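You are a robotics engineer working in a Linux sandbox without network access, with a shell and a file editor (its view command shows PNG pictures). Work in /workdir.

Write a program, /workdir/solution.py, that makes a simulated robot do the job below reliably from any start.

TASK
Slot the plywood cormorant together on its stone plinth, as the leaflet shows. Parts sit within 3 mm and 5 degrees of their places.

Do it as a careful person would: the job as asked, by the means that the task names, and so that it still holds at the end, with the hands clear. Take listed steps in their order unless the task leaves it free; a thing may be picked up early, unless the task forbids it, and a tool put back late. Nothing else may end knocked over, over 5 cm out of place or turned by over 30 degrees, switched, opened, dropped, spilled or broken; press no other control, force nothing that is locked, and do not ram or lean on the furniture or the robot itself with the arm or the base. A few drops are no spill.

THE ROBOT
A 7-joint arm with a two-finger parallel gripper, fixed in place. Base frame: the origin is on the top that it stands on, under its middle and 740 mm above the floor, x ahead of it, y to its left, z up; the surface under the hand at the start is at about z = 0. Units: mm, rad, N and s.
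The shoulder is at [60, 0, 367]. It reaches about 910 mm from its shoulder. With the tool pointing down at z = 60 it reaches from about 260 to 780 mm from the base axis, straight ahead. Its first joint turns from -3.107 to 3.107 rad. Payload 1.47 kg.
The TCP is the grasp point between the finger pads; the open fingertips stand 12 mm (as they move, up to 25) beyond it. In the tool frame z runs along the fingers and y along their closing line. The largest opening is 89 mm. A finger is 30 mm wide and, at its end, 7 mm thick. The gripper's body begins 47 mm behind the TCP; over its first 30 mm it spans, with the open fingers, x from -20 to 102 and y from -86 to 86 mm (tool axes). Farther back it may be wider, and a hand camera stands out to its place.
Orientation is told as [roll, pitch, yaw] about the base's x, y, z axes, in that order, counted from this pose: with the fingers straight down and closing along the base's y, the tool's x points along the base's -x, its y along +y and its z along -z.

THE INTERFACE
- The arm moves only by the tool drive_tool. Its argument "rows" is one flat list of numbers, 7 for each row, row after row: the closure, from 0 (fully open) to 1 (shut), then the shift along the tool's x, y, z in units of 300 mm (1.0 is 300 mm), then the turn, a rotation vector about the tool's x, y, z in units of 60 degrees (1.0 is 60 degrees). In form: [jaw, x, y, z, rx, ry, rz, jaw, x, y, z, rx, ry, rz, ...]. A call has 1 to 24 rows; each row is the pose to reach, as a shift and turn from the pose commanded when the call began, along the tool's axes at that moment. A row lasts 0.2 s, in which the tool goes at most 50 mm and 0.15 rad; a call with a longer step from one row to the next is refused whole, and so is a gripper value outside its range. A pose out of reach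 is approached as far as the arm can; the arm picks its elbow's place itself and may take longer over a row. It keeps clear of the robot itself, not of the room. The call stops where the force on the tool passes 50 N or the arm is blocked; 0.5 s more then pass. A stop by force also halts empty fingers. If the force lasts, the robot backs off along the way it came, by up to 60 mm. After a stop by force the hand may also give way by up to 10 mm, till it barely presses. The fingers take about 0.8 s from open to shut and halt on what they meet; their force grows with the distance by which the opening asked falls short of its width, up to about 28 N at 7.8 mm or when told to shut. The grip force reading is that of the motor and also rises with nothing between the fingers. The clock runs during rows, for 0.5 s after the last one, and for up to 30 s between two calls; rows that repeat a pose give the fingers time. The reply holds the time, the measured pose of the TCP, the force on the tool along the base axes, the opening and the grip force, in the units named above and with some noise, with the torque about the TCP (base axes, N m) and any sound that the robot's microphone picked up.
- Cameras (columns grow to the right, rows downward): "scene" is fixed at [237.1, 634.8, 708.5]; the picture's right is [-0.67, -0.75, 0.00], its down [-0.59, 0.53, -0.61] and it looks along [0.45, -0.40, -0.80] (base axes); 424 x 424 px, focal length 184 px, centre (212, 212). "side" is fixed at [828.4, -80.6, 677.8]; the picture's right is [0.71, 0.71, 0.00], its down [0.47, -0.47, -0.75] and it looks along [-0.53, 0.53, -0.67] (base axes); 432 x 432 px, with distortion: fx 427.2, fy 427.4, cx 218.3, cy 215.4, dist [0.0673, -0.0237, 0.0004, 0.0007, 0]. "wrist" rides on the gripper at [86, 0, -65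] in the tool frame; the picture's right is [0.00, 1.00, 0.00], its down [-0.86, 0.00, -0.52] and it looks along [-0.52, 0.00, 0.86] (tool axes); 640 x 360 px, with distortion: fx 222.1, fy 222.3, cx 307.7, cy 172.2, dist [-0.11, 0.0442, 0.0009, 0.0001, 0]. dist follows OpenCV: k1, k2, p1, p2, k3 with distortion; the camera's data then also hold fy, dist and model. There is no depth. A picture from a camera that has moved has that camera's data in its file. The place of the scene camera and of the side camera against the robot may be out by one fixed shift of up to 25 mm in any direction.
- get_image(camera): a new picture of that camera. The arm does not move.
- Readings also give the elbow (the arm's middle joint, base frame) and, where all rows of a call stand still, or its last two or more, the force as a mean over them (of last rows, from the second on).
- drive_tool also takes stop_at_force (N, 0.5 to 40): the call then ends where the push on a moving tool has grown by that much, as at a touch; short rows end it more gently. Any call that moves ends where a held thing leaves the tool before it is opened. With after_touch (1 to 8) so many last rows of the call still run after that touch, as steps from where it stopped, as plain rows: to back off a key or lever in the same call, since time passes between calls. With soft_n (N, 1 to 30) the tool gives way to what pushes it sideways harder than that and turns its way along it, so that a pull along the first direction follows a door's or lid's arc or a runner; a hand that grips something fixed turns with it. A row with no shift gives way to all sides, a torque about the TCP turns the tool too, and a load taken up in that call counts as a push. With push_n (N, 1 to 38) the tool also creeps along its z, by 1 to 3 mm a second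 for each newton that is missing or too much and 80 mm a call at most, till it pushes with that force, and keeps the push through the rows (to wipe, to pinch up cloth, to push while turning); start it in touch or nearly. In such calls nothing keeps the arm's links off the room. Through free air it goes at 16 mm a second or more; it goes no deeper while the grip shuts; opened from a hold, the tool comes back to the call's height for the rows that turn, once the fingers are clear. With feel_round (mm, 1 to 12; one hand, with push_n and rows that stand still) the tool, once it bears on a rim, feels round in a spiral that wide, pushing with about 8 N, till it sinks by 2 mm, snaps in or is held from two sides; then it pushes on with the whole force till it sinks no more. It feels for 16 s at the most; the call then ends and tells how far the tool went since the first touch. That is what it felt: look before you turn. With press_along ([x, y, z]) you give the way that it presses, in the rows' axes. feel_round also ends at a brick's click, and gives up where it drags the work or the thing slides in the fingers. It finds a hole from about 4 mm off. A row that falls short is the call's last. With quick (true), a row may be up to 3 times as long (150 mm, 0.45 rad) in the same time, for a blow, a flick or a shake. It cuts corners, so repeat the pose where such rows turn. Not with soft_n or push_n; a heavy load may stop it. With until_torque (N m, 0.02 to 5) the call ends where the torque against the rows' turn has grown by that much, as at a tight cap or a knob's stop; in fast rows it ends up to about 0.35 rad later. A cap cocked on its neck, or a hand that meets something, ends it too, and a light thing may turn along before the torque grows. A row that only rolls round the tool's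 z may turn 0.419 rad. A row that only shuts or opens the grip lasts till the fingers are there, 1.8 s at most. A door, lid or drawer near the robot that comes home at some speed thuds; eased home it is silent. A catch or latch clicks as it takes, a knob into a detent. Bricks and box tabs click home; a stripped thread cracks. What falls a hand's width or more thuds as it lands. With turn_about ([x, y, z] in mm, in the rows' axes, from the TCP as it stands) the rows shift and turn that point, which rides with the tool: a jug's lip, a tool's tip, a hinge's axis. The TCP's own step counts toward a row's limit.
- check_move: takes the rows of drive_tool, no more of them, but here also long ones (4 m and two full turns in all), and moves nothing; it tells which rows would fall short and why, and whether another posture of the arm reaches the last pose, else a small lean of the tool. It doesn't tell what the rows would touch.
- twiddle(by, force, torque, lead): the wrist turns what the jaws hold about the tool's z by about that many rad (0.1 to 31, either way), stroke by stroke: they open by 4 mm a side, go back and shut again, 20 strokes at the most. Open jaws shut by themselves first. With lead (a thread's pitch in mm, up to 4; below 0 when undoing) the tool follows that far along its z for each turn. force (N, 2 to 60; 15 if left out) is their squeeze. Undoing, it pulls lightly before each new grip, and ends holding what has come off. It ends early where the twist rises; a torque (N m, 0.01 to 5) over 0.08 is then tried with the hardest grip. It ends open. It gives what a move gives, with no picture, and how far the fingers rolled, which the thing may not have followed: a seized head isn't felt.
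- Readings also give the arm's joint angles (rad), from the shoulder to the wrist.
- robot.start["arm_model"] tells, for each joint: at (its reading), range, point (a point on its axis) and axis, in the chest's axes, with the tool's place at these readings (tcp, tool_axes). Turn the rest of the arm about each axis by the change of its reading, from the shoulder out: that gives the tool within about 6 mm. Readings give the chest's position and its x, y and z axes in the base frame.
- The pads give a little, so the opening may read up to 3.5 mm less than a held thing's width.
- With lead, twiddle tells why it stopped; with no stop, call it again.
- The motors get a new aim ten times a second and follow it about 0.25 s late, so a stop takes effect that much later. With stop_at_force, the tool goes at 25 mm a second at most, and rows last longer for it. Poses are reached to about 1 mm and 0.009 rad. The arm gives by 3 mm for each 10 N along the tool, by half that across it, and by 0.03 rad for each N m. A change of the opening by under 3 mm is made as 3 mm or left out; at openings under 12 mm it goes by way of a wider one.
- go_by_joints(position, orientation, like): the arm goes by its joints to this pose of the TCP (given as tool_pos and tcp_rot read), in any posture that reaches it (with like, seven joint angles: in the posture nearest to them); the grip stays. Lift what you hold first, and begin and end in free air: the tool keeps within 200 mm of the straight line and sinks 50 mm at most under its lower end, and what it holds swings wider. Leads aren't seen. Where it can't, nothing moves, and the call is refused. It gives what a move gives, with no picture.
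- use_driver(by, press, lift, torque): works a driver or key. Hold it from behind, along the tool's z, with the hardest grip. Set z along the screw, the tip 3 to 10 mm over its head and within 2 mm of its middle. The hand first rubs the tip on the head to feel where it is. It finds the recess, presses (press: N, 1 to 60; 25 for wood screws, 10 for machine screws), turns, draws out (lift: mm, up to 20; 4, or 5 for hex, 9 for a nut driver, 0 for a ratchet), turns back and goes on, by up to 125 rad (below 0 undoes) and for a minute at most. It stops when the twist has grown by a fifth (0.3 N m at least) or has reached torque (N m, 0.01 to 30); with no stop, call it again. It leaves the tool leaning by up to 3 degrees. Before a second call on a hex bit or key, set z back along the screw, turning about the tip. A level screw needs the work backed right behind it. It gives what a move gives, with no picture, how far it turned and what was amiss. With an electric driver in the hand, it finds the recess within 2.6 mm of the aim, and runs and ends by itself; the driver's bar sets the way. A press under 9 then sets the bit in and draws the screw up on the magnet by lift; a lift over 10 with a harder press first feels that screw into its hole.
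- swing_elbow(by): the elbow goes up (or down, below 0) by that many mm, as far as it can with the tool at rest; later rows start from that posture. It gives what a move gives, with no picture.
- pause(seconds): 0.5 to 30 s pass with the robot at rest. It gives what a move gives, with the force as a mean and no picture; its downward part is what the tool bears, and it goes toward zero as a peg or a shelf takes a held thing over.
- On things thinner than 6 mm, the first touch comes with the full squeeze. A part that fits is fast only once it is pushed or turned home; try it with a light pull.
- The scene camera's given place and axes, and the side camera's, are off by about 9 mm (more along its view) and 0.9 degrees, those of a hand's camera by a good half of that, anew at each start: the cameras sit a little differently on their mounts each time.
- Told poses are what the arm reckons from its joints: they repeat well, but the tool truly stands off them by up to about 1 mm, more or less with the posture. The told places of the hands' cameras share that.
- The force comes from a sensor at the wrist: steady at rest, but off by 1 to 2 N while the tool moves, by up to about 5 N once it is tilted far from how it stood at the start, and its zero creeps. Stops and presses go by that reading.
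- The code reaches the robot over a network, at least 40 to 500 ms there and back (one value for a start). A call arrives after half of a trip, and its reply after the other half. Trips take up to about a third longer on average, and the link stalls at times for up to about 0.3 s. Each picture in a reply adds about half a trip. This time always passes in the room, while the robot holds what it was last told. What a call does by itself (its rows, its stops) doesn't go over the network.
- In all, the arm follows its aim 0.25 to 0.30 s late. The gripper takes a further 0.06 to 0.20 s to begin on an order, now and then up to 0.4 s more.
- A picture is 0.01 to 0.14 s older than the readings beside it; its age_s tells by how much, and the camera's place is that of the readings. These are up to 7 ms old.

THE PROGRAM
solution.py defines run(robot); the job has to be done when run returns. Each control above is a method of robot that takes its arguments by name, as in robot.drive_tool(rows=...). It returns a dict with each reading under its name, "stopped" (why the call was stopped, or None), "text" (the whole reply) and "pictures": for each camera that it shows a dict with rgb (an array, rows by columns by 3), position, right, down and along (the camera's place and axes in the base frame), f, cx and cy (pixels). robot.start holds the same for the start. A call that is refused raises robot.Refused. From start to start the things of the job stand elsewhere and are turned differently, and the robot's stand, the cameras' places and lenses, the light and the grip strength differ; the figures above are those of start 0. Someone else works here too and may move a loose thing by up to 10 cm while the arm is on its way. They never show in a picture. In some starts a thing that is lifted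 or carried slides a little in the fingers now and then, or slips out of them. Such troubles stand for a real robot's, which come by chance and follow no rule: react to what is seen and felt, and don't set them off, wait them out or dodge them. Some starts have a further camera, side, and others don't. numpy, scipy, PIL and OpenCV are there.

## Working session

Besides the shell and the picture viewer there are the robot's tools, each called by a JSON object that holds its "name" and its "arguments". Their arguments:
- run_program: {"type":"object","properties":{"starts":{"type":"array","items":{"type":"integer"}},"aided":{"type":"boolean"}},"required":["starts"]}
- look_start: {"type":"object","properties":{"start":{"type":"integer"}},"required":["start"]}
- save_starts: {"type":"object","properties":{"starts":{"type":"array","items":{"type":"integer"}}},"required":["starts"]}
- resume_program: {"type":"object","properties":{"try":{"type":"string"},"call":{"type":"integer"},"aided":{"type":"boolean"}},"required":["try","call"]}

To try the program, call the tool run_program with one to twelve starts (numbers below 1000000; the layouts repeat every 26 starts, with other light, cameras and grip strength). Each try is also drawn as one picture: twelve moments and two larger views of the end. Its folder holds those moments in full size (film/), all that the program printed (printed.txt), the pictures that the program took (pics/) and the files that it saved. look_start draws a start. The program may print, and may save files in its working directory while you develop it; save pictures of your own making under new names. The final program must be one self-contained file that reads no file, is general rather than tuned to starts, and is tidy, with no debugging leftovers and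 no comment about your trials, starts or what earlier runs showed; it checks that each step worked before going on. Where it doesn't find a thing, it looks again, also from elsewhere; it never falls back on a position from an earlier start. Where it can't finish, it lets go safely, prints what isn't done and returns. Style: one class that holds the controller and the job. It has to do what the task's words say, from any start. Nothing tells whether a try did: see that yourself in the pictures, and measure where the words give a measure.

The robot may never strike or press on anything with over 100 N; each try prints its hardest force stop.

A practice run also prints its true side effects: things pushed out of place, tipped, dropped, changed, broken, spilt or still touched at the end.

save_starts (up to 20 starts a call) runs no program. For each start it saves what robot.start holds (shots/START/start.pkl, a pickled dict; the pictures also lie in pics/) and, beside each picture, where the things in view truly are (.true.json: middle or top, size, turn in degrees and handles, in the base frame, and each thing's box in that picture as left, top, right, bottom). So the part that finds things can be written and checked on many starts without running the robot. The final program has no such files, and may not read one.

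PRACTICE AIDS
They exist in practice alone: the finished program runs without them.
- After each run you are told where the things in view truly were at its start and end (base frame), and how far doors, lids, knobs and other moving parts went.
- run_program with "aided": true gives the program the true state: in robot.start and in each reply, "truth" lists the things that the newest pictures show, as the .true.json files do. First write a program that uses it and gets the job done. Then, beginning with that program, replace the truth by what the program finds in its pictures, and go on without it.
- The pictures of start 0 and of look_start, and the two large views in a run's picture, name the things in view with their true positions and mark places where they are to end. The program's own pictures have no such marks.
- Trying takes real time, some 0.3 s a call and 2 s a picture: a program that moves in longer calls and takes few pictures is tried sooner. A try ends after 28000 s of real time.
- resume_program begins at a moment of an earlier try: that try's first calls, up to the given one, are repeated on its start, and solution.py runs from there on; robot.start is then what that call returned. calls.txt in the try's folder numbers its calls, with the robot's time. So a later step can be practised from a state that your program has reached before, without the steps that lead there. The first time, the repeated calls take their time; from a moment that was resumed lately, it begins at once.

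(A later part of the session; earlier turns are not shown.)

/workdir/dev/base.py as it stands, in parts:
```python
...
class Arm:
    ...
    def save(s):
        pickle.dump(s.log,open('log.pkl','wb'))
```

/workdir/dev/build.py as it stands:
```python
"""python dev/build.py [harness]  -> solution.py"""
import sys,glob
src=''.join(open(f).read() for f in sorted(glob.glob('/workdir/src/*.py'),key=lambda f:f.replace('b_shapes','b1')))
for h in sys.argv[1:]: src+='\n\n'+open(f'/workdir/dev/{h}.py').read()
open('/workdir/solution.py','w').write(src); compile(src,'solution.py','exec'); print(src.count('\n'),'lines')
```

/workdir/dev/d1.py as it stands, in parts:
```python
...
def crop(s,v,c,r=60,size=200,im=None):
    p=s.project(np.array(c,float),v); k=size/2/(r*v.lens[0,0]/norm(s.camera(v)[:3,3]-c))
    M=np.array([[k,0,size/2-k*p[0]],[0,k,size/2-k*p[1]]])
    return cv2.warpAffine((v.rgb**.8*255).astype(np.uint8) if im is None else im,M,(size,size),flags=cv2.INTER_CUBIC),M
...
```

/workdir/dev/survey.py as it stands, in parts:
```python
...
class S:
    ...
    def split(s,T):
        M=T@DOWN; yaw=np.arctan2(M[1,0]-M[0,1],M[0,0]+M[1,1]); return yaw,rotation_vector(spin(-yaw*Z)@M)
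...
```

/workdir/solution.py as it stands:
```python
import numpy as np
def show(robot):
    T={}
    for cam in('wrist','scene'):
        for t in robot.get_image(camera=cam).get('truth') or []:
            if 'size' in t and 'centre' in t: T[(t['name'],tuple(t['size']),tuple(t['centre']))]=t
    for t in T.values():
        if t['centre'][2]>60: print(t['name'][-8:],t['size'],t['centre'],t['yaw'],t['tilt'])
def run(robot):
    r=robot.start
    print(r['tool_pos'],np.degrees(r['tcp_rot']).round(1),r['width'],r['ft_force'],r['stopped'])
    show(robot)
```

```bash
cd /workdir && ls runs/031_start110/pics | grep png | tail -32 | tr '\n' ' '; echo; grep -n get_image runs/031_start110/calls.txt | awk '{print $1}' | cut -d: -f1 | tr '\n' ' ' | tail -c 200; echo; ls runs/031_start113/pics | grep png | tail -14 | tr '\n' ' '; cat src/d_vision.py | sed -n 1,125p
```

```text
447_wrist.png 450_wrist.png 452_wrist.png 454_wrist.png 456_wrist.png 469_wrist.png 480_wrist.png 482_wrist.png 485_wrist.png 487_wrist.png 502_wrist.png 504_wrist.png 506_wrist.png 510_wrist.png 513_wrist.png 515_wrist.png 517_wrist.png 520_wrist.png 524_wrist.png 539_wrist.png 555_wrist.png 557_wrist.png 559_wrist.png 563_wrist.png 568_wrist.png 570_wrist.png 572_wrist.png 574_wrist.png 578_wrist.png 593_wrist.png 603_wrist.png 605_wrist.png 
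197 209 211 213 217 236 246 248 251 253 265 322 324 326 328 330 342 399 401 403 405 407 409 421 432 434 437 439 453 455 457 461 464 466 468 470 474 488 504 506 508 512 516 518 520 522 526 540 550 552 
254_wrist.png 265_wrist.png 275_wrist.png 277_wrist.png 281_wrist.png 285_wrist.png 298_wrist.png 308_wrist.png 310_wrist.png 312_wrist.png 314_wrist.png 328_wrist.png 341_wrist.png 343_wrist.png 
    # ---- pictures ----

    def look(self):
        """Takes a picture with the hand's camera."""
        picture = self.robot.get_image(camera='wrist')['pictures']['wrist']
        axes = Rotation.from_matrix(np.array([picture['right'], picture['down'], picture['along']]).T)
        lens = np.array([[picture['f'], 0, picture['cx']], [0, picture.get('fy', picture['f']), picture['cy']],
                         [0, 0, 1]])
        view = SimpleNamespace(rgb=picture['rgb'].astype(np.float32) / 255, lens=lens, paints={},
                               told=frame(axes.as_matrix(), picture['position']),
                               dist=np.array(picture.get('dist', np.zeros(5)), float))
        height, width = view.rgb.shape[:2]
        pixels = np.mgrid[1.5:height:4, 1.5:width:4][::-1].transpose(1, 2, 0)
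        rays = np.insert(cv2.undistortPoints(pixels.reshape(-1, 1, 2), lens, view.dist)[:, 0], 2, 1, axis=1)
        eye = inv(self.tool()) @ self.camera(view)
        clear = np.ones(len(rays), bool)
        for box in hand_boxes(self.now['width']):
            enter, leave = box_crossing(box + [[-2], [2]], eye[:3, 3], 300 * rays @ eye[:3, :3].T)
            clear &= enter >= leave
        view.clear = cv2.resize(clear.reshape(pixels.shape[:2]).astype(np.float32), (width, height))
        view.clear[:3] = view.clear[-3:] = view.clear[:, :3] = view.clear[:, -3:] = 0
        return view

    def camera(self, view):
        return view.told @ nudge(self.mount)

    def project(self, points, view):
        camera = self.camera(view)
        local = (points - camera[:3, 3]) @ camera[:3, :3]
        x, y = np.moveaxis(np.clip(local[..., :2] / np.maximum(local[..., 2:], 1), -3, 3), -1, 0)
        k1, k2, p1, p2, k3 = view.dist
        r = x * x + y * y
        gain = 1 + r * (k1 + r * (k2 + r * k3)) + 2 * (p1 * y + p2 * x)
        return np.stack([x * gain + p2 * r, y * gain + p1 * r], -1) * view.lens.diagonal()[:2] + view.lens[:2, 2]

    def paint(self, name, view):
        """How well each pixel matches a thing's colour, from 0 to 1."""
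        if name not in view.paints:
            hsv = cv2.cvtColor(cv2.GaussianBlur(view.rgb, (0, 0), 0.6) / self.white, cv2.COLOR_RGB2HSV)
            hsv[..., 0] = (hsv[..., 0] + 40) % 360 - 40
            match = 0
            for ranges in PAINTS[name]:
                low, high = np.array(ranges, np.float32).T
                margin = np.minimum(hsv - low, high - hsv) / np.float32([4, 0.08, 0.08])
                match = np.maximum(match, np.clip(margin.min(2) + 0.5, 0, 1))
            view.paints[name] = match
        return view.paints[name]

    def covered(self, name, points, view, poses):
        """Which points lie behind a known thing, or in front of one that has the same colour as the named."""
        covered = np.zeros(len(points), bool)
        for other, pose in poses.items():
            shape, eye = SOLIDS[other], apply(inv(pose), self.camera(view)[:3, 3])
            rays = (apply(inv(pose), points) - eye) * (3 if alike(name, other) else 0.99)
            enter, leave = box_crossing(shape.box, eye, rays)
            near = enter < leave
            if near.any():
                stops = eye + rays[near, None] * np.linspace(enter[near], leave[near], 10).T[..., None]
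                covered[near] |= (lookup(shape.depth, stops[..., ::2] - shape.origin) > 0).any(1)
        return covered

    # ---- measuring a pose from a thing's silhouette ----

    def silhouette(self, name, poses, view):
        """The visible silhouette: its points on the thing, their pixels and the outward directions there.

        A lying part's rim is in shade, so the outline of its upper face stands in.
        """
        pose, edges = poses[name], SOLIDS[name].edges
        sights = apply(inv(pose), self.camera(view)[:3, 3]) - edges[:, 0]
        facing = np.einsum('nij,nj->ni', edges[:, 2:], sights) > 0
        outward = unit(np.cross(sights, edges[:, 1])) * norm(sights, axis=1)[:, None] / view.lens[0, 0]
        outward *= np.sign((outward * (edges[:, 2] + edges[:, 3] * (not lying(pose)))).sum(1))[:, None]
        points, ahead, beside = (apply(pose, edges[:, 0] + step) for step in (0, edges[:, 1], 2.5 * outward))
        pixels = self.project(points, view)
        normals = unit(self.project(ahead, view) - pixels)[:, ::-1] * (1, -1)
        normals *= np.sign(((self.project(beside, view) - pixels) * normals).sum(1))[:, None]
        if lying(pose):
            seen = facing[:, 1] & (edges[:, 3, 1] * pose[2, 1] > 0.1)
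            poses = {other: poses[other] for other in poses if other != name}
        else:
            seen = (facing[:, 0] != facing[:, 1]) & (points[:, 2] > self.ground + RAIL_HEIGHT + 1)
        seen &= lookup(view.clear, pixels[:, None])[:, 0] > 0.9
        seen[seen] = ~self.covered(name, beside[seen], view, poses)
        return edges[seen, 0], pixels[seen], normals[seen]

    def edges(self, name, poses, view, reach):
        """Seeks the silhouette's edge up to reach pixels from where it is expected.

        Gives the points for which it was found, where, the outward directions, and how many were sought.
        """
        points, pixels, normals = self.silhouette(name, poses, view)
        if not len(points):
            return points, pixels, normals, 0
        steps = np.arange(-reach - 4, reach + 4.1, 0.25)
        lines = pixels[:, None] + steps[:, None] * normals[:, None]
        along = normals[:, None, ::-1] * (1, -1)
        match, colour = (sum(lookup(image, lines + side * along) for side in (-1, 0, 1)) / 3
                         for image in (self.paint(name, view), view.rgb))
        if lying(poses[name]):
            match *= colour.max(2) / ((match * colour.max(2)).max(1, keepdims=True) + 0.02)
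        rows = np.arange(len(points))
        drop = -12 * gaussian_filter1d(match, 5, axis=1, order=1)
        rough = (drop * np.exp(-0.3 * (steps / reach) ** 2))[:, 16:-16].argmax(1) + 16
        contrast = colour[rows, rough - 7] - colour[rows, rough + 7]
        slope = -gaussian_filter1d(np.einsum('nsc,nc->ns', colour, contrast), 3, axis=1, order=1)
        fine = np.where(abs(np.arange(len(steps)) - rough[:, None]) <= 6, slope, -1).argmax(1)
        before, peak, after = (slope[rows, fine + k] for k in (-1, 0, 1))
        offset = steps[fine] + 0.125 * np.clip((after - before) / (2 * peak - before - after + 1e-9), -1, 1)
        found = (drop[rows, rough] > 0.4) & (abs(fine - rough) < 6)
        return points[found], (pixels + offset[:, None] * normals)[found], normals[found], len(points)

    def fit(self, names, views, spread, reaches=(5, 2, 1.5), pivot=None, mount=0):
        """Moves the named things as one until their silhouettes match the pictures.

        spread is how far they may be off, in mm and degrees along and about the axes of the pivot (or of the
        first thing); mount is the same for the camera on the hand. Gives the new poses and the share of the
        silhouettes that was found.
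        """
        start = {name: self.poses[name] for name in names}
        pivot = start[names[0]] if pivot is None else pivot
        scale = np.r_[spread, np.zeros(6) + mount]
        free, change = scale > 0, np.r_[np.zeros(6), self.mount]
```

```bash
cd /workdir && python - <<'E'
from PIL import Image
import glob
def nth(run,call):
    g=[int(l.split()[0]) for l in open(f'runs/{run}/calls.txt') if 'get_image' in l]
    p=sorted(glob.glob(f'runs/{run}/pics/*_wrist.png'))[1:]
    assert len(g)==len(p),(len(g),len(p)); return p[g.index(call)]
g=[int(l.split()[0]) for l in open('runs/031_start113/calls.txt') if 'get_image' in l]; print(g[-14:])
ims=[nth('031_start110',265),nth('031_start110',421),nth('031_start121',354),'runs/031_start113/pics/298_wrist.png']
W=Image.new('RGB',(1280,720))
for i,f in enumerate(ims): W.paste(Image.open(f).convert('RGB').crop((160,60,480,360)).resize((384,360)),(i%3*384,i//3*360))
W=W.crop((0,0,1152,720)); W.save('tmp/slide.png')
E
sed -n 125,175p src/d_vision.py
```

```text
[219, 229, 238, 240, 244, 248, 260, 269, 271, 273, 275, 288, 300, 302]

        def moved():
            return {name: pivot @ nudge(change) @ inv(pivot) @ pose for name, pose in start.items()}

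        def misses(values):
            change[free] = values
            self.mount, poses = change[6:], moved()
            return np.concatenate([((self.project(apply(poses[name], points), view) - pixels) * normals).sum(1)
                                   for name, view, points, pixels, normals, _ in found])

        for reach in reaches:
            poses, tolerance = {**self.poses, **moved()}, 0.2 * reach + 0.1
            found = [(name, view, *self.edges(name, poses, view, reach)) for name in names for view in views]
            best = least_squares(lambda values: np.r_[soften(misses(values) / tolerance), values / scale[free]],
                                 change[free], x_scale=scale[free], max_nfev=15).x
            matched = (abs(misses(best)) < 1).sum()
        return moved(), matched / max(20, sum(sought for *_, sought in found))

    def blemish(self, name, views):
        """The share of a part's face that differs in brightness from the rest, as where a slot is."""
        shape, pose, shares = SOLIDS[name], self.poses[name], [0]
        others = {other: self.poses[other] for other in self.poses if other != name}
        face = np.insert(np.argwhere(shape.depth[::2, ::2] > 2)[:, ::-1] * 2 + shape.origin, 1, 0, axis=1)
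        for view in views:
            sight = unit(apply(inv(pose), self.camera(view)[:3, 3]) - shape.centre)
            points = apply(pose, face + 3 * np.sign(sight[1]) * Y)
            pixels = self.project(points, view)[:, None]
            seen = (lookup(view.clear, pixels)[:, 0] > 0.9) & ~self.covered(None, points, view, others)
            seen &= lying(pose) | (points[:, 2] > self.ground + RAIL_HEIGHT + 3)
            if abs(sight[1]) > 0.3 and seen.sum() > 30:
                values = lookup(view.rgb, pixels[seen]).max(2)
                shares.append((abs(values / (np.median(values) + 0.01) - 1) > 0.2).mean())
        return np.mean(shares)

    # ---- searching ----

    def likeness(self, points, views, images):
        """The mean of an image of each view at these points, over the views that show them."""
        total = count = 0
        for view, image in zip(views, images):
            pixels = self.project(points, view)
            clear = lookup(view.clear, pixels)
            total, count = total + clear * lookup(image, pixels), count + clear
        return total / np.maximum(count, 2)

    def patches(self, name, view):
        """The distance in pixels to where a part's colour shows, below 0 within; known look-alikes are left out."""
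        mask = cv2.medianBlur(np.uint8(self.paint(name, view) > 0.5), 3)
        for other, pose in self.poses.items():
            if other != name and alike(name, other):
                box = SOLIDS[other].box * 1.03
```

View /workdir/tmp/slide.png

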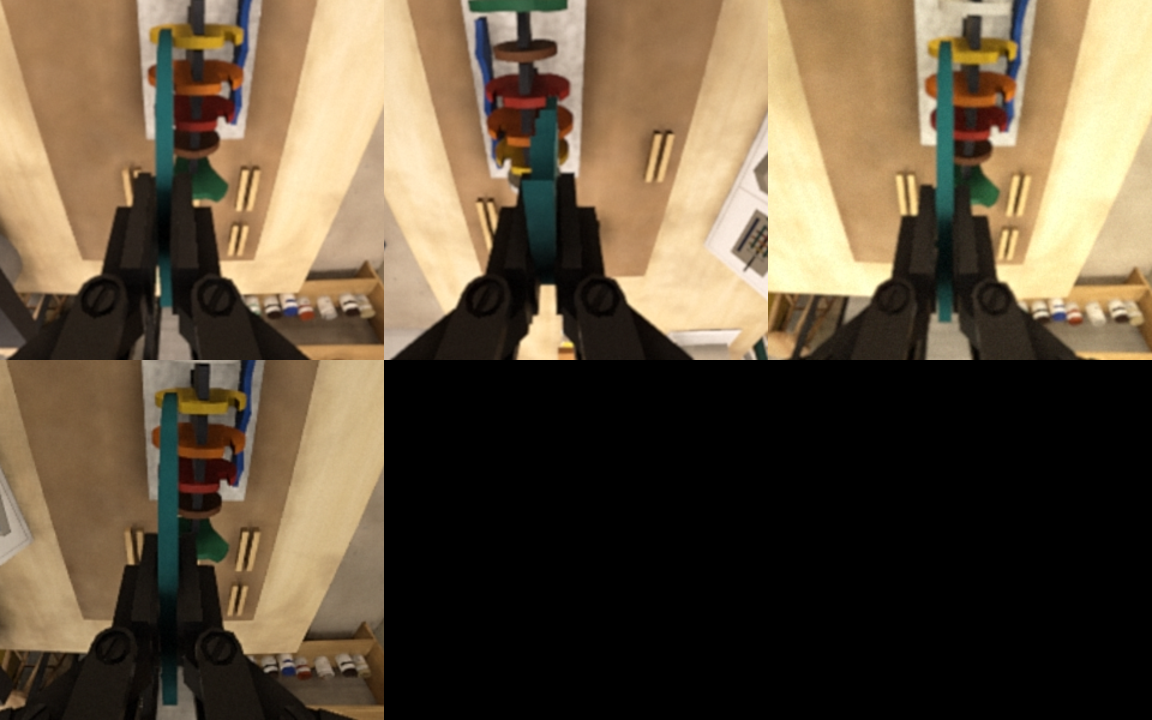

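```bash
cd /workdir && python dev/build.py && md5sum solution.py tmp/solution_031.py
```

```text
1536 lines
8744b6f6f581e3aec65f7c00fb2e6f41  solution.py
8744b6f6f581e3aec65f7c00fb2e6f41  tmp/solution_031.py
```

{"name": "run_program", "arguments": {"starts": [131,134,137,140,145,148,150,154], "aided": false}}

```text
start 131: the program ran to its end; ended at 563 s after 319 calls; force stops 0; side effects: none; picture: runs/039_start131/film.png
truly, at the start (base frame, mm): cormorant body section middle [235.0, 265.0, 95.0], turned -180.0 degrees; plywood rib middle [525.0, 490.0, 31.0], turned 180.0 degrees; plywood rib middle [525.0, 415.0, 37.0], turned 180.0 degrees; plywood rib middle [630.0, 415.0, 40.0], turned 180.0 degrees; plywood rib middle [525.0, 340.0, 38.0], turned 180.0 degrees; plywood rib middle [630.0, 490.0, 33.0], turned -180.0 degrees; tail fan middle [630.0, 340.0, 38.0], turned 180.0 degrees; plywood wing middle [98.0, 415.0, 58.0], turned 180.0 degrees; plywood wing middle [88.0, 340.0, 58.0], turned 180.0 degrees; plywood wave middle [90.0, 490.0, 30.0], turned -180.0 degrees; cormorant leaflet middle [392.0, 39.0, 133.0], turned -161.0 degrees; sculpture board middle [330.0, 380.0, 12.0], turned 180.0 degrees; stone plinth middle [330.0, 416.0, 27.0], turned 180.0 degrees
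truly, at the end (base frame, mm): cormorant body section middle [325.0, 410.0, 107.0], turned 180.0 degrees; plywood rib middle [391.0, 410.0, 104.0], turned 91.0 degrees; plywood rib middle [365.0, 410.0, 104.0], turned 90.0 degrees; plywood rib middle [338.0, 410.0, 104.0], turned -90.0 degrees; plywood rib middle [311.0, 410.0, 104.0], turned -91.0 degrees; plywood rib middle [284.0, 410.0, 104.0], turned 90.0 degrees; tail fan middle [421.0, 410.0, 112.0], turned 90.0 degrees; plywood wing middle [348.0, 428.0, 142.0], turned 180.0 degrees; plywood wing middle [348.0, 392.0, 142.0], turned -180.0 degrees; plywood wave middle [330.0, 452.0, 50.0], turned 0.0 degrees; stone plinth middle [330.0, 416.0, 27.0], turned 180.0 degrees; sculpture board middle [330.0, 380.0, 12.0], turned 180.0 degrees
The cormorant is complete.

start 134: the program ran to its end; ended at 671 s after 368 calls; force stops 0; side effects: none; picture: runs/039_start134/film.png
truly, at the start (base frame, mm): cormorant body section middle [354.0, -50.0, 95.0], turned 135.0 degrees; plywood rib middle [718.0, -95.0, 31.0], turned 135.0 degrees; plywood rib middle [665.0, -148.0, 37.0], turned 135.0 degrees; plywood rib middle [739.0, -222.0, 40.0], turned 135.0 degrees; plywood rib middle [612.0, -201.0, 38.0], turned 135.0 degrees; plywood rib middle [792.0, -169.0, 33.0], turned 135.0 degrees; tail fan middle [686.0, -275.0, 38.0], turned 135.0 degrees; plywood wing middle [363.0, 154.0, 58.0], turned 135.0 degrees; plywood wing middle [303.0, 108.0, 58.0], turned 135.0 degrees; plywood wave middle [410.0, 212.0, 30.0], turned 135.0 degrees; stone plinth middle [528.0, -9.0, 27.0], turned 135.0 degrees; sculpture board middle [502.0, -35.0, 12.0], turned 135.0 degrees; cormorant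 leaflet middle [288.0, -262.0, 133.0], turned 136.0 degrees
truly, at the end (base frame, mm): cormorant body section middle [520.0, -11.0, 107.0], turned 135.0 degrees; plywood rib middle [567.0, -57.0, 104.0], turned -134.0 degrees; plywood rib middle [548.0, -39.0, 104.0], turned -135.0 degrees; plywood rib middle [529.0, -20.0, 104.0], turned 45.0 degrees; plywood rib middle [510.0, -1.0, 104.0], turned -135.0 degrees; plywood rib middle [491.0, 19.0, 104.0], turned -133.0 degrees; tail fan middle [588.0, -79.0, 112.0], turned 45.0 degrees; plywood wing middle [523.0, -39.0, 142.0], turned 135.0 degrees; plywood wing middle [549.0, -14.0, 142.0], turned 135.0 degrees; plywood wave middle [553.0, 16.0, 50.0], turned 135.0 degrees; stone plinth middle [528.0, -10.0, 27.0], turned 135.0 degrees; sculpture board middle [502.0, -35.0, 12.0], turned 135.0 degrees; cormorant leaflet middle [288.0, -262.0, 133.0], turned 136.0 degrees
The cormorant is complete.

start 137: the program ran to its end; ended at 904 s after 390 calls; force stops 0; side effects: none; picture: runs/039_start137/film.png
truly, at the start (base frame, mm): cormorant body section middle [315.0, 464.0, 95.0], turned 90.0 degrees; plywood rib middle [540.0, 175.0, 31.0], turned 90.0 degrees; plywood rib middle [465.0, 175.0, 37.0], turned 90.0 degrees; plywood rib middle [465.0, 70.0, 40.0], turned 90.0 degrees; plywood rib middle [390.0, 175.0, 38.0], turned 90.0 degrees; plywood rib middle [540.0, 70.0, 33.0], turned 90.0 degrees; tail fan middle [390.0, 70.0, 38.0], turned 90.0 degrees; plywood wing middle [465.0, 602.0, 58.0], turned 90.0 degrees; plywood wing middle [390.0, 612.0, 58.0], turned 90.0 degrees; plywood wave middle [540.0, 610.0, 30.0], turned 90.0 degrees
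truly, at the end (base frame, mm): cormorant body section middle [460.0, 375.0, 107.0], turned 90.0 degrees; plywood rib middle [460.0, 309.0, 104.0], turned 1.0 degrees; plywood rib middle [460.0, 336.0, 104.0], turned -179.0 degrees; plywood rib middle [460.0, 363.0, 104.0], turned -179.0 degrees; plywood rib middle [460.0, 390.0, 104.0], turned 1.0 degrees; plywood rib middle [460.0, 417.0, 104.0], turned 0.0 degrees; tail fan middle [460.0, 279.0, 112.0], turned 0.0 degrees; plywood wing middle [442.0, 353.0, 142.0], turned 90.0 degrees; plywood wing middle [478.0, 353.0, 142.0], turned 90.0 degrees; plywood wave middle [502.0, 371.0, 50.0], turned 90.0 degrees; stone plinth middle [467.0, 370.0, 27.0], turned 90.0 degrees; sculpture board middle [430.0, 370.0, 12.0], turned 90.0 degrees; cormorant leaflet middle [105.0, 420.0, 133.0], turned 99.0 degrees
Setback: the brown part does not go in.
The cormorant is complete.

start 140: the program ran to its end; ended at 582 s after 328 calls; force stops 0; side effects: none; picture: runs/039_start140/film.png
truly, at the start (base frame, mm): cormorant body section middle [215.0, 464.0, 95.0], turned 90.0 degrees; plywood rib middle [440.0, 175.0, 31.0], turned 90.0 degrees; plywood rib middle [365.0, 175.0, 37.0], turned 90.0 degrees; plywood rib middle [365.0, 70.0, 40.0], turned 90.0 degrees; plywood rib middle [290.0, 175.0, 38.0], turned 90.0 degrees; plywood rib middle [440.0, 70.0, 33.0], turned 90.0 degrees; tail fan middle [290.0, 70.0, 38.0], turned 90.0 degrees; plywood wing middle [365.0, 602.0, 58.0], turned 90.0 degrees; plywood wing middle [290.0, 612.0, 58.0], turned 90.0 degrees; plywood wave middle [440.0, 610.0, 30.0], turned 90.0 degrees; stone plinth middle [367.0, 370.0, 27.0], turned 90.0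 degrees; sculpture board middle [330.0, 370.0, 12.0], turned 90.0 degrees; cormorant leaflet middle [-2.0, 426.0, 133.0], turned 99.0 degrees
truly, at the end (base frame, mm): cormorant body section middle [360.0, 374.0, 107.0], turned 90.0 degrees; plywood rib middle [360.0, 308.0, 104.0], turned -180.0 degrees; plywood rib middle [360.0, 335.0, 104.0], turned 2.0 degrees; plywood rib middle [360.0, 362.0, 104.0], turned 2.0 degrees; plywood rib middle [360.0, 389.0, 104.0], turned -178.0 degrees; plywood rib middle [360.0, 416.0, 104.0], turned 2.0 degrees; tail fan middle [360.0, 278.0, 112.0], turned 0.0 degrees; plywood wing middle [342.0, 352.0, 142.0], turned 90.0 degrees; plywood wing middle [378.0, 353.0, 142.0], turned 90.0 degrees; plywood wave middle [402.0, 370.0, 50.0], turned 90.0 degrees; stone plinth middle [367.0, 370.0, 27.0], turned 90.0 degrees; sculpture board middle [330.0, 370.0, 12.0], turned 90.0 degrees
The cormorant is complete.

start 145: the program ran to its end; ended at 922 s after 490 calls; force stops 0; side effects: none; picture: runs/039_start145/film.png
truly, at the start (base frame, mm): cormorant body section middle [354.0, -50.0, 95.0], turned 135.0 degrees; plywood rib middle [718.0, -95.0, 31.0], turned 135.0 degrees; plywood rib middle [665.0, -148.0, 37.0], turned 135.0 degrees; plywood rib middle [739.0, -222.0, 40.0], turned 135.0 degrees; plywood rib middle [612.0, -201.0, 38.0], turned 135.0 degrees; plywood rib middle [792.0, -169.0, 33.0], turned 135.0 degrees; tail fan middle [686.0, -275.0, 38.0], turned 135.0 degrees; plywood wing middle [363.0, 154.0, 58.0], turned 135.0 degrees; plywood wing middle [303.0, 108.0, 58.0], turned 135.0 degrees; plywood wave middle [410.0, 212.0, 30.0], turned 135.0 degrees;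 cormorant leaflet middle [282.0, -235.0, 133.0], turned 136.0 degrees; stone plinth middle [528.0, -9.0, 27.0], turned 135.0 degrees; sculpture board middle [502.0, -35.0, 12.0], turned 135.0 degrees
truly, at the end (base frame, mm): cormorant body section middle [520.0, -10.0, 107.0], turned 135.0 degrees; plywood rib middle [567.0, -57.0, 104.0], turned 45.0 degrees; plywood rib middle [547.0, -38.0, 104.0], turned 44.0 degrees; plywood rib middle [528.0, -19.0, 104.0], turned 44.0 degrees; plywood rib middle [509.0, 0.0, 104.0], turned -136.0 degrees; plywood rib middle [490.0, 19.0, 104.0], turned -132.0 degrees; tail fan middle [588.0, -78.0, 112.0], turned -135.0 degrees; plywood wing middle [548.0, -14.0, 142.0], turned 135.0 degrees; plywood wing middle [523.0, -39.0, 142.0], turned 135.0 degrees; plywood wave middle [552.0, 16.0, 50.0], turned 135.0 degrees; stone plinth middle [528.0, -9.0, 27.0], turned 135.0 degrees; sculpture board middle [502.0, -35.0, 12.0], turned 135.0 degrees; cormorant leaflet middle [282.0, -235.0, 133.0], turned 136.0 degrees
Setback: the yellow part slipped out of the fingers.
Setback: the brown part does not sit in its place.
The cormorant is complete.

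start 148: the program ran to its end; ended at 606 s after 308 calls; force stops 0; side effects: none; picture: runs/039_start148/film.png
truly, at the start (base frame, mm): cormorant body section middle [315.0, 414.0, 95.0], turned 90.0 degrees; plywood rib middle [540.0, 125.0, 31.0], turned 90.0 degrees; plywood rib middle [465.0, 125.0, 37.0], turned 90.0 degrees; plywood rib middle [465.0, 20.0, 40.0], turned 90.0 degrees; plywood rib middle [390.0, 125.0, 38.0], turned 90.0 degrees; plywood rib middle [540.0, 20.0, 33.0], turned 90.0 degrees; tail fan middle [390.0, 20.0, 38.0], turned 90.0 degrees; plywood wing middle [465.0, 552.0, 58.0], turned 90.0 degrees; plywood wing middle [390.0, 562.0, 58.0], turned 90.0 degrees; plywood wave middle [540.0, 560.0, 30.0], turned 90.0 degrees; stone plinth middle [467.0, 320.0, 27.0], turned 90.0 degrees; sculpture board middle [430.0, 320.0, 12.0], turned 90.0 degrees; cormorant leaflet middle [143.0, 356.0, 133.0], turned 88.0 degrees
truly, at the end (base frame, mm): cormorant body section middle [460.0, 324.0, 107.0], turned 90.0 degrees; plywood rib middle [460.0, 258.0, 104.0], turned 0.0 degrees; plywood rib middle [460.0, 284.0, 104.0], turned -1.0 degrees; plywood rib middle [460.0, 311.0, 104.0], turned 179.0 degrees; plywood rib middle [460.0, 338.0, 104.0], turned 179.0 degrees; plywood rib middle [460.0, 366.0, 104.0], turned 1.0 degrees; tail fan middle [460.0, 228.0, 112.0], turned 180.0 degrees; plywood wing middle [442.0, 302.0, 142.0], turned 89.0 degrees; plywood wing middle [478.0, 301.0, 142.0], turned 90.0 degrees; plywood wave middle [502.0, 320.0, 50.0], turned -90.0 degrees; stone plinth middle [467.0, 320.0, 27.0], turned 90.0 degrees; sculpture board middle [430.0, 320.0, 12.0], turned 90.0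 degrees; cormorant leaflet middle [143.0, 356.0, 133.0], turned 88.0 degrees
The cormorant is complete.

start 150: the program ran to its end; ended at 932 s after 442 calls; force stops 0; side effects: none; picture: runs/039_start150/film.png
truly, at the start (base frame, mm): cormorant body section middle [235.0, 265.0, 95.0], turned -180.0 degrees; plywood rib middle [525.0, 490.0, 31.0], turned 180.0 degrees; plywood rib middle [525.0, 415.0, 37.0], turned 180.0 degrees; plywood rib middle [630.0, 415.0, 40.0], turned 180.0 degrees; plywood rib middle [525.0, 340.0, 38.0], turned 180.0 degrees; plywood rib middle [630.0, 490.0, 33.0], turned -180.0 degrees; tail fan middle [630.0, 340.0, 38.0], turned 180.0 degrees; plywood wing middle [98.0, 415.0, 58.0], turned 180.0 degrees; plywood wing middle [88.0, 340.0, 58.0], turned 180.0 degrees; plywood wave middle [90.0, 490.0, 30.0], turned -180.0 degrees; cormorant leaflet middle [392.0, 30.0, 133.0], turned -169.0 degrees
truly, at the end (base frame, mm): cormorant body section middle [325.0, 410.0, 107.0], turned -180.0 degrees; plywood rib middle [392.0, 410.0, 104.0], turned 90.0 degrees; plywood rib middle [365.0, 410.0, 104.0], turned -88.0 degrees; plywood rib middle [338.0, 410.0, 104.0], turned 92.0 degrees; plywood rib middle [311.0, 410.0, 104.0], turned -89.0 degrees; plywood rib middle [284.0, 410.0, 104.0], turned 90.0 degrees; tail fan middle [422.0, 410.0, 112.0], turned -90.0 degrees; plywood wing middle [348.0, 392.0, 142.0], turned -180.0 degrees; plywood wing middle [347.0, 428.0, 142.0], turned -180.0 degrees; plywood wave middle [330.0, 452.0, 50.0], turned 0.0 degrees; stone plinth middle [330.0, 416.0, 27.0], turned 180.0 degrees; sculpture board middle [330.0, 380.0, 12.0], turned 180.0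 degrees
Setback: the body part slipped out of the fingers.
The cormorant is complete.

start 154: the program ran to its end; ended at 773 s after 387 calls; force stops 0; side effects: none; picture: runs/039_start154/film.png
truly, at the start (base frame, mm): cormorant body section middle [354.0, -50.0, 95.0], turned 135.0 degrees; plywood rib middle [718.0, -95.0, 31.0], turned 135.0 degrees; plywood rib middle [665.0, -148.0, 37.0], turned 135.0 degrees; plywood rib middle [739.0, -222.0, 40.0], turned 135.0 degrees; plywood rib middle [612.0, -201.0, 38.0], turned 135.0 degrees; plywood rib middle [792.0, -169.0, 33.0], turned 135.0 degrees; tail fan middle [686.0, -275.0, 38.0], turned 135.0 degrees; plywood wing middle [363.0, 154.0, 58.0], turned 135.0 degrees; plywood wing middle [303.0, 108.0, 58.0], turned 135.0 degrees; plywood wave middle [410.0, 212.0, 30.0], turned 135.0 degrees; cormorant leaflet middle [296.0, -272.0, 133.0], turned 139.0 degrees
truly, at the end (base frame, mm): cormorant body section middle [521.0, -11.0, 107.0], turned 135.0 degrees; plywood rib middle [568.0, -58.0, 104.0], turned -134.0 degrees; plywood rib middle [549.0, -39.0, 104.0], turned 46.0 degrees; plywood rib middle [530.0, -20.0, 104.0], turned 46.0 degrees; plywood rib middle [511.0, -1.0, 104.0], turned -134.0 degrees; plywood rib middle [492.0, 18.0, 104.0], turned -132.0 degrees; tail fan middle [589.0, -80.0, 112.0], turned -135.0 degrees; plywood wing middle [549.0, -14.0, 142.0], turned 134.0 degrees; plywood wing middle [524.0, -40.0, 142.0], turned 135.0 degrees; plywood wave middle [554.0, 16.0, 50.0], turned -45.0 degrees; stone plinth middle [528.0, -9.0, 27.0], turned 135.0 degrees; sculpture board middle [502.0, -35.0, 12.0], turned 135.0 degrees; cormorant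 leaflet middle [296.0, -272.0, 133.0], turned 139.0 degrees
Setback: the wave part does not sit in its place.
The cormorant is complete.
```

```bash
cd /workdir && cat > tmp/chk.py <<'E'
import numpy as np
# order: body, brown, red, orange, yellow, white, tail, wing, wing, wave, plinth : x y z yaw
R={
104:"410 375 107 90;410 309 104 -180;410 335 104 179;410 363 104 -1;410 389 104 -1;410 416 104 0;410 278 112 0;428 352 142 90;392 353 142 90;452 370 50 90;416 371 27 90",
107:"326 410 107 -180;392 410 104 89;365 410 104 89;338 410 104 -91;311 410 104 -91;284 410 104 89;422 410 112 -90;349 428 142 -180;348 392 142 -180;330 452 50 -180;330 417 27 180",
110:"410 375 107 90;410 308 104 2;410 335 104 177;410 362 104 -3;410 389 104 177;410 416 104 180;410 278 112 180;392 353 142 90;428 351 142 90;452 370 50 90;417 370 27 90",
113:"460 375 107 90;460 308 104 180;460 335 104 179;460 362 104 179;460 389 104 -1;460 416 104 -1;460 278 112 0;442 353 142 90;478 352 142 90;502 370 50 90;467 370 27 90",
117:"410 375 107 90;411 308 104 -180;410 336 104 -179;410 363 104 -179;410 390 104 1;410 416 104 -180;411 279 112 -180;392 352 142 90;428 353 142 90;452 370 50 90;417 370 27 90",
121:"326 410 107 -180;392 410 104 90;365 410 104 88;338 410 104 88;311 410 104 -92;284 410 104 88;422 410 112 90;348 392 142 -180;349 428 142 -180;330 452 50 -180;330 417 27 -180",
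131:"325 410 107 180;391 410 104 91;365 410 104 90;338 410 104 -90;311 410 104 -91;284 410 104 90;421 410 112 90;348 428 142 180;348 392 142 -180;330 452 50 0;330 416 27 180",
134:"520 -11 107 135;567 -57 104 -134;548 -39 104 -135;529 -20 104 45;510 -1 104 -135;491 19 104 -133;588 -79 112 45;523 -39 142 135;549 -14 142 135;553 16 50 135;528 -10 27 135",
137:"460 375 107 90;460 309 104 1;460 336 104 -179;460 363 104 -179;460 390 104 1;460 417 104 0;460 279 112 0;442 353 142 90;478 353 142 90;502 371 50 90;467 370 27 90",
140:"360 374 107 90;360 308 104 -180;360 335 104 2;360 362 104 2;360 389 104 -178;360 416 104 2;360 278 112 0;342 352 142 90;378 353 142 90;402 370 50 90;367 370 27 90",
145:"520 -10 107 135;567 -57 104 45;547 -38 104 44;528 -19 104 44;509 0 104 -136;490 19 104 -132;588 -78 112 -135;548 -14 142 135;523 -39 142 135;552 16 50 135;528 -9 27 135",
148:"460 324 107 90;460 258 104 0;460 284 104 -1;460 311 104 179;460 338 104 179;460 366 104 1;460 228 112 180;442 302 142 89;478 301 142 90;502 320 50 -90;467 320 27 90",
150:"325 410 107 -180;392 410 104 90;365 410 104 -88;338 410 104 92;311 410 104 -89;284 410 104 90;422 410 112 -90;348 392 142 -180;347 428 142 -180;330 452 50 0;330 416 27 180",
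154:"521 -11 107 135;568 -58 104 -134;549 -39 104 46;530 -20 104 46;511 -1 104 -134;492 18 104 -132;589 -80 112 -135;549 -14 142 134;524 -40 142 135;554 16 50 -45;528 -9 27 135"}
N=np.array([(4.75,6.5,107)]+[(u,6.5,104) for u in(-62,-35,-8,19,46)]+[(-92,6.5,112),(-18,-11.5,142),(-18,24.5,142),(0,-35.5,50)])
for s,t in R.items():
    a=np.array([[float(x) for x in p.split()] for p in t.split(';')]); P=a[-1]; y=np.radians(P[3]); d=a[:-1,:2]-P[:2]
    q=np.c_[d@[np.cos(y),np.sin(y)],d@[-np.sin(y),np.cos(y)],a[:-1,2]]
    q[7:9]=q[7:9][np.argsort(q[7:9,1])]
    ang=(a[:-1,3]-P[3]-np.array([0]+[90]*6+[0]*3)); per=np.array([360]+[180]*6+[360,360,180]); ang=(ang+per/2)%per-per/2
    print(s,'worst mm %.1f'%np.linalg.norm(q-N,axis=1).max(),'worst deg %.0f'%abs(ang).max())
E
python tmp/chk.py; md5sum solution.py runs/039_start154/solution.py; grep -n "#" solution.py | cut -c1-140; grep -nE "open\(|pickle|truth|print\(|^class |^import|^from" solution.py; awk 'length>120' solution.py | wc -l; python -m pyflakes solution.py 2>&1 | head
```

```text
104 worst mm 1.1 worst deg 1
107 worst mm 1.1 worst deg 1
110 worst mm 1.1 worst deg 3
113 worst mm 1.1 worst deg 1
117 worst mm 1.1 worst deg 1
121 worst mm 1.1 worst deg 2
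131 worst mm 1.1 worst deg 1
134 worst mm 1.5 worst deg 2
137 worst mm 1.1 worst deg 1
140 worst mm 1.1 worst deg 2
145 worst mm 1.2 worst deg 3
148 worst mm 1.1 worst deg 1
150 worst mm 1.1 worst deg 2
154 worst mm 1.5 worst deg 3
8744b6f6f581e3aec65f7c00fb2e6f41  solution.py
8744b6f6f581e3aec65f7c00fb2e6f41  runs/039_start154/solution.py
112:# The kit, in the leaflet's order of assembly. Outlines run counterclockwise.
323:# Ranges of hue (degrees), saturation and value under white light; a paint may have several.
399:# A grip is a cost, the tool's pose in the part's frame, and the opening before and after it.
467:    # ---- the arm ----
573:    # ---- keeping clear ----
653:    # ---- pictures ----
714:    # ---- measuring a pose from a thing's silhouette ----
810:    # ---- searching ----
916:    # ---- finding things ----
1075:    # ---- the sculpture ----
1158:    # ---- choosing a grip ----
1291:    # ---- handling ----
1480:    # ---- the job ----
6:import itertools
7:from collections import Counter
8:from operator import itemgetter
9:from types import SimpleNamespace
11:import cv2
12:import numpy as np
13:from scipy.ndimage import gaussian_filter, gaussian_filter1d, label
14:from scipy.optimize import least_squares
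15:from scipy.spatial import cKDTree
16:from scipy.spatial.transform import Rotation
450:class Cormorant:
1522:            print(f'Setback: {setback}.')
1532:        print(f'Not done: {", ".join(missing)}.' if missing else 'The cormorant is complete.')
0
python3.13: No module named pyflakes
```

View /workdir/runs/039_start145/film.png

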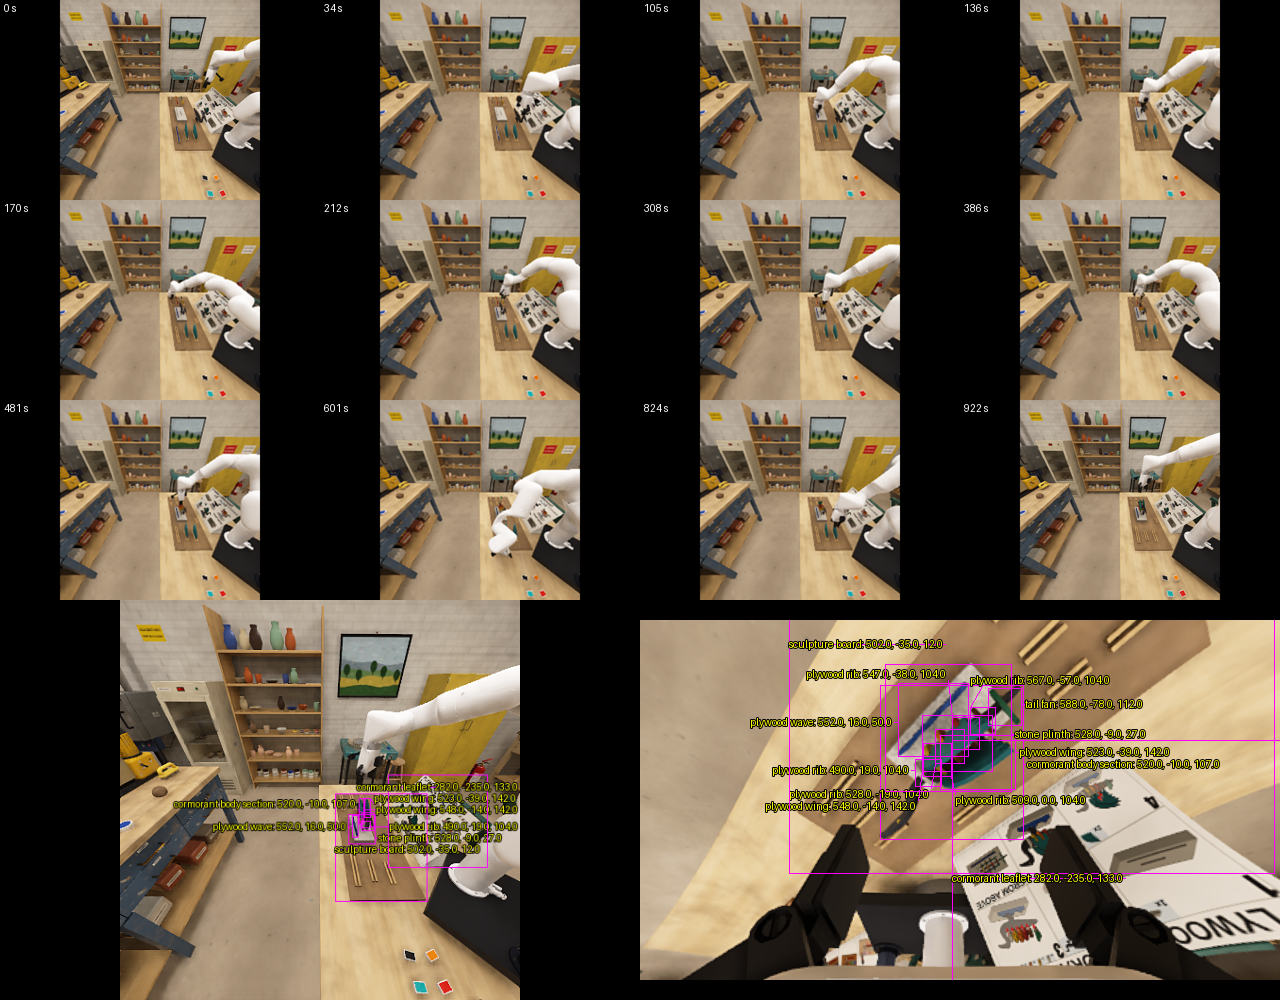

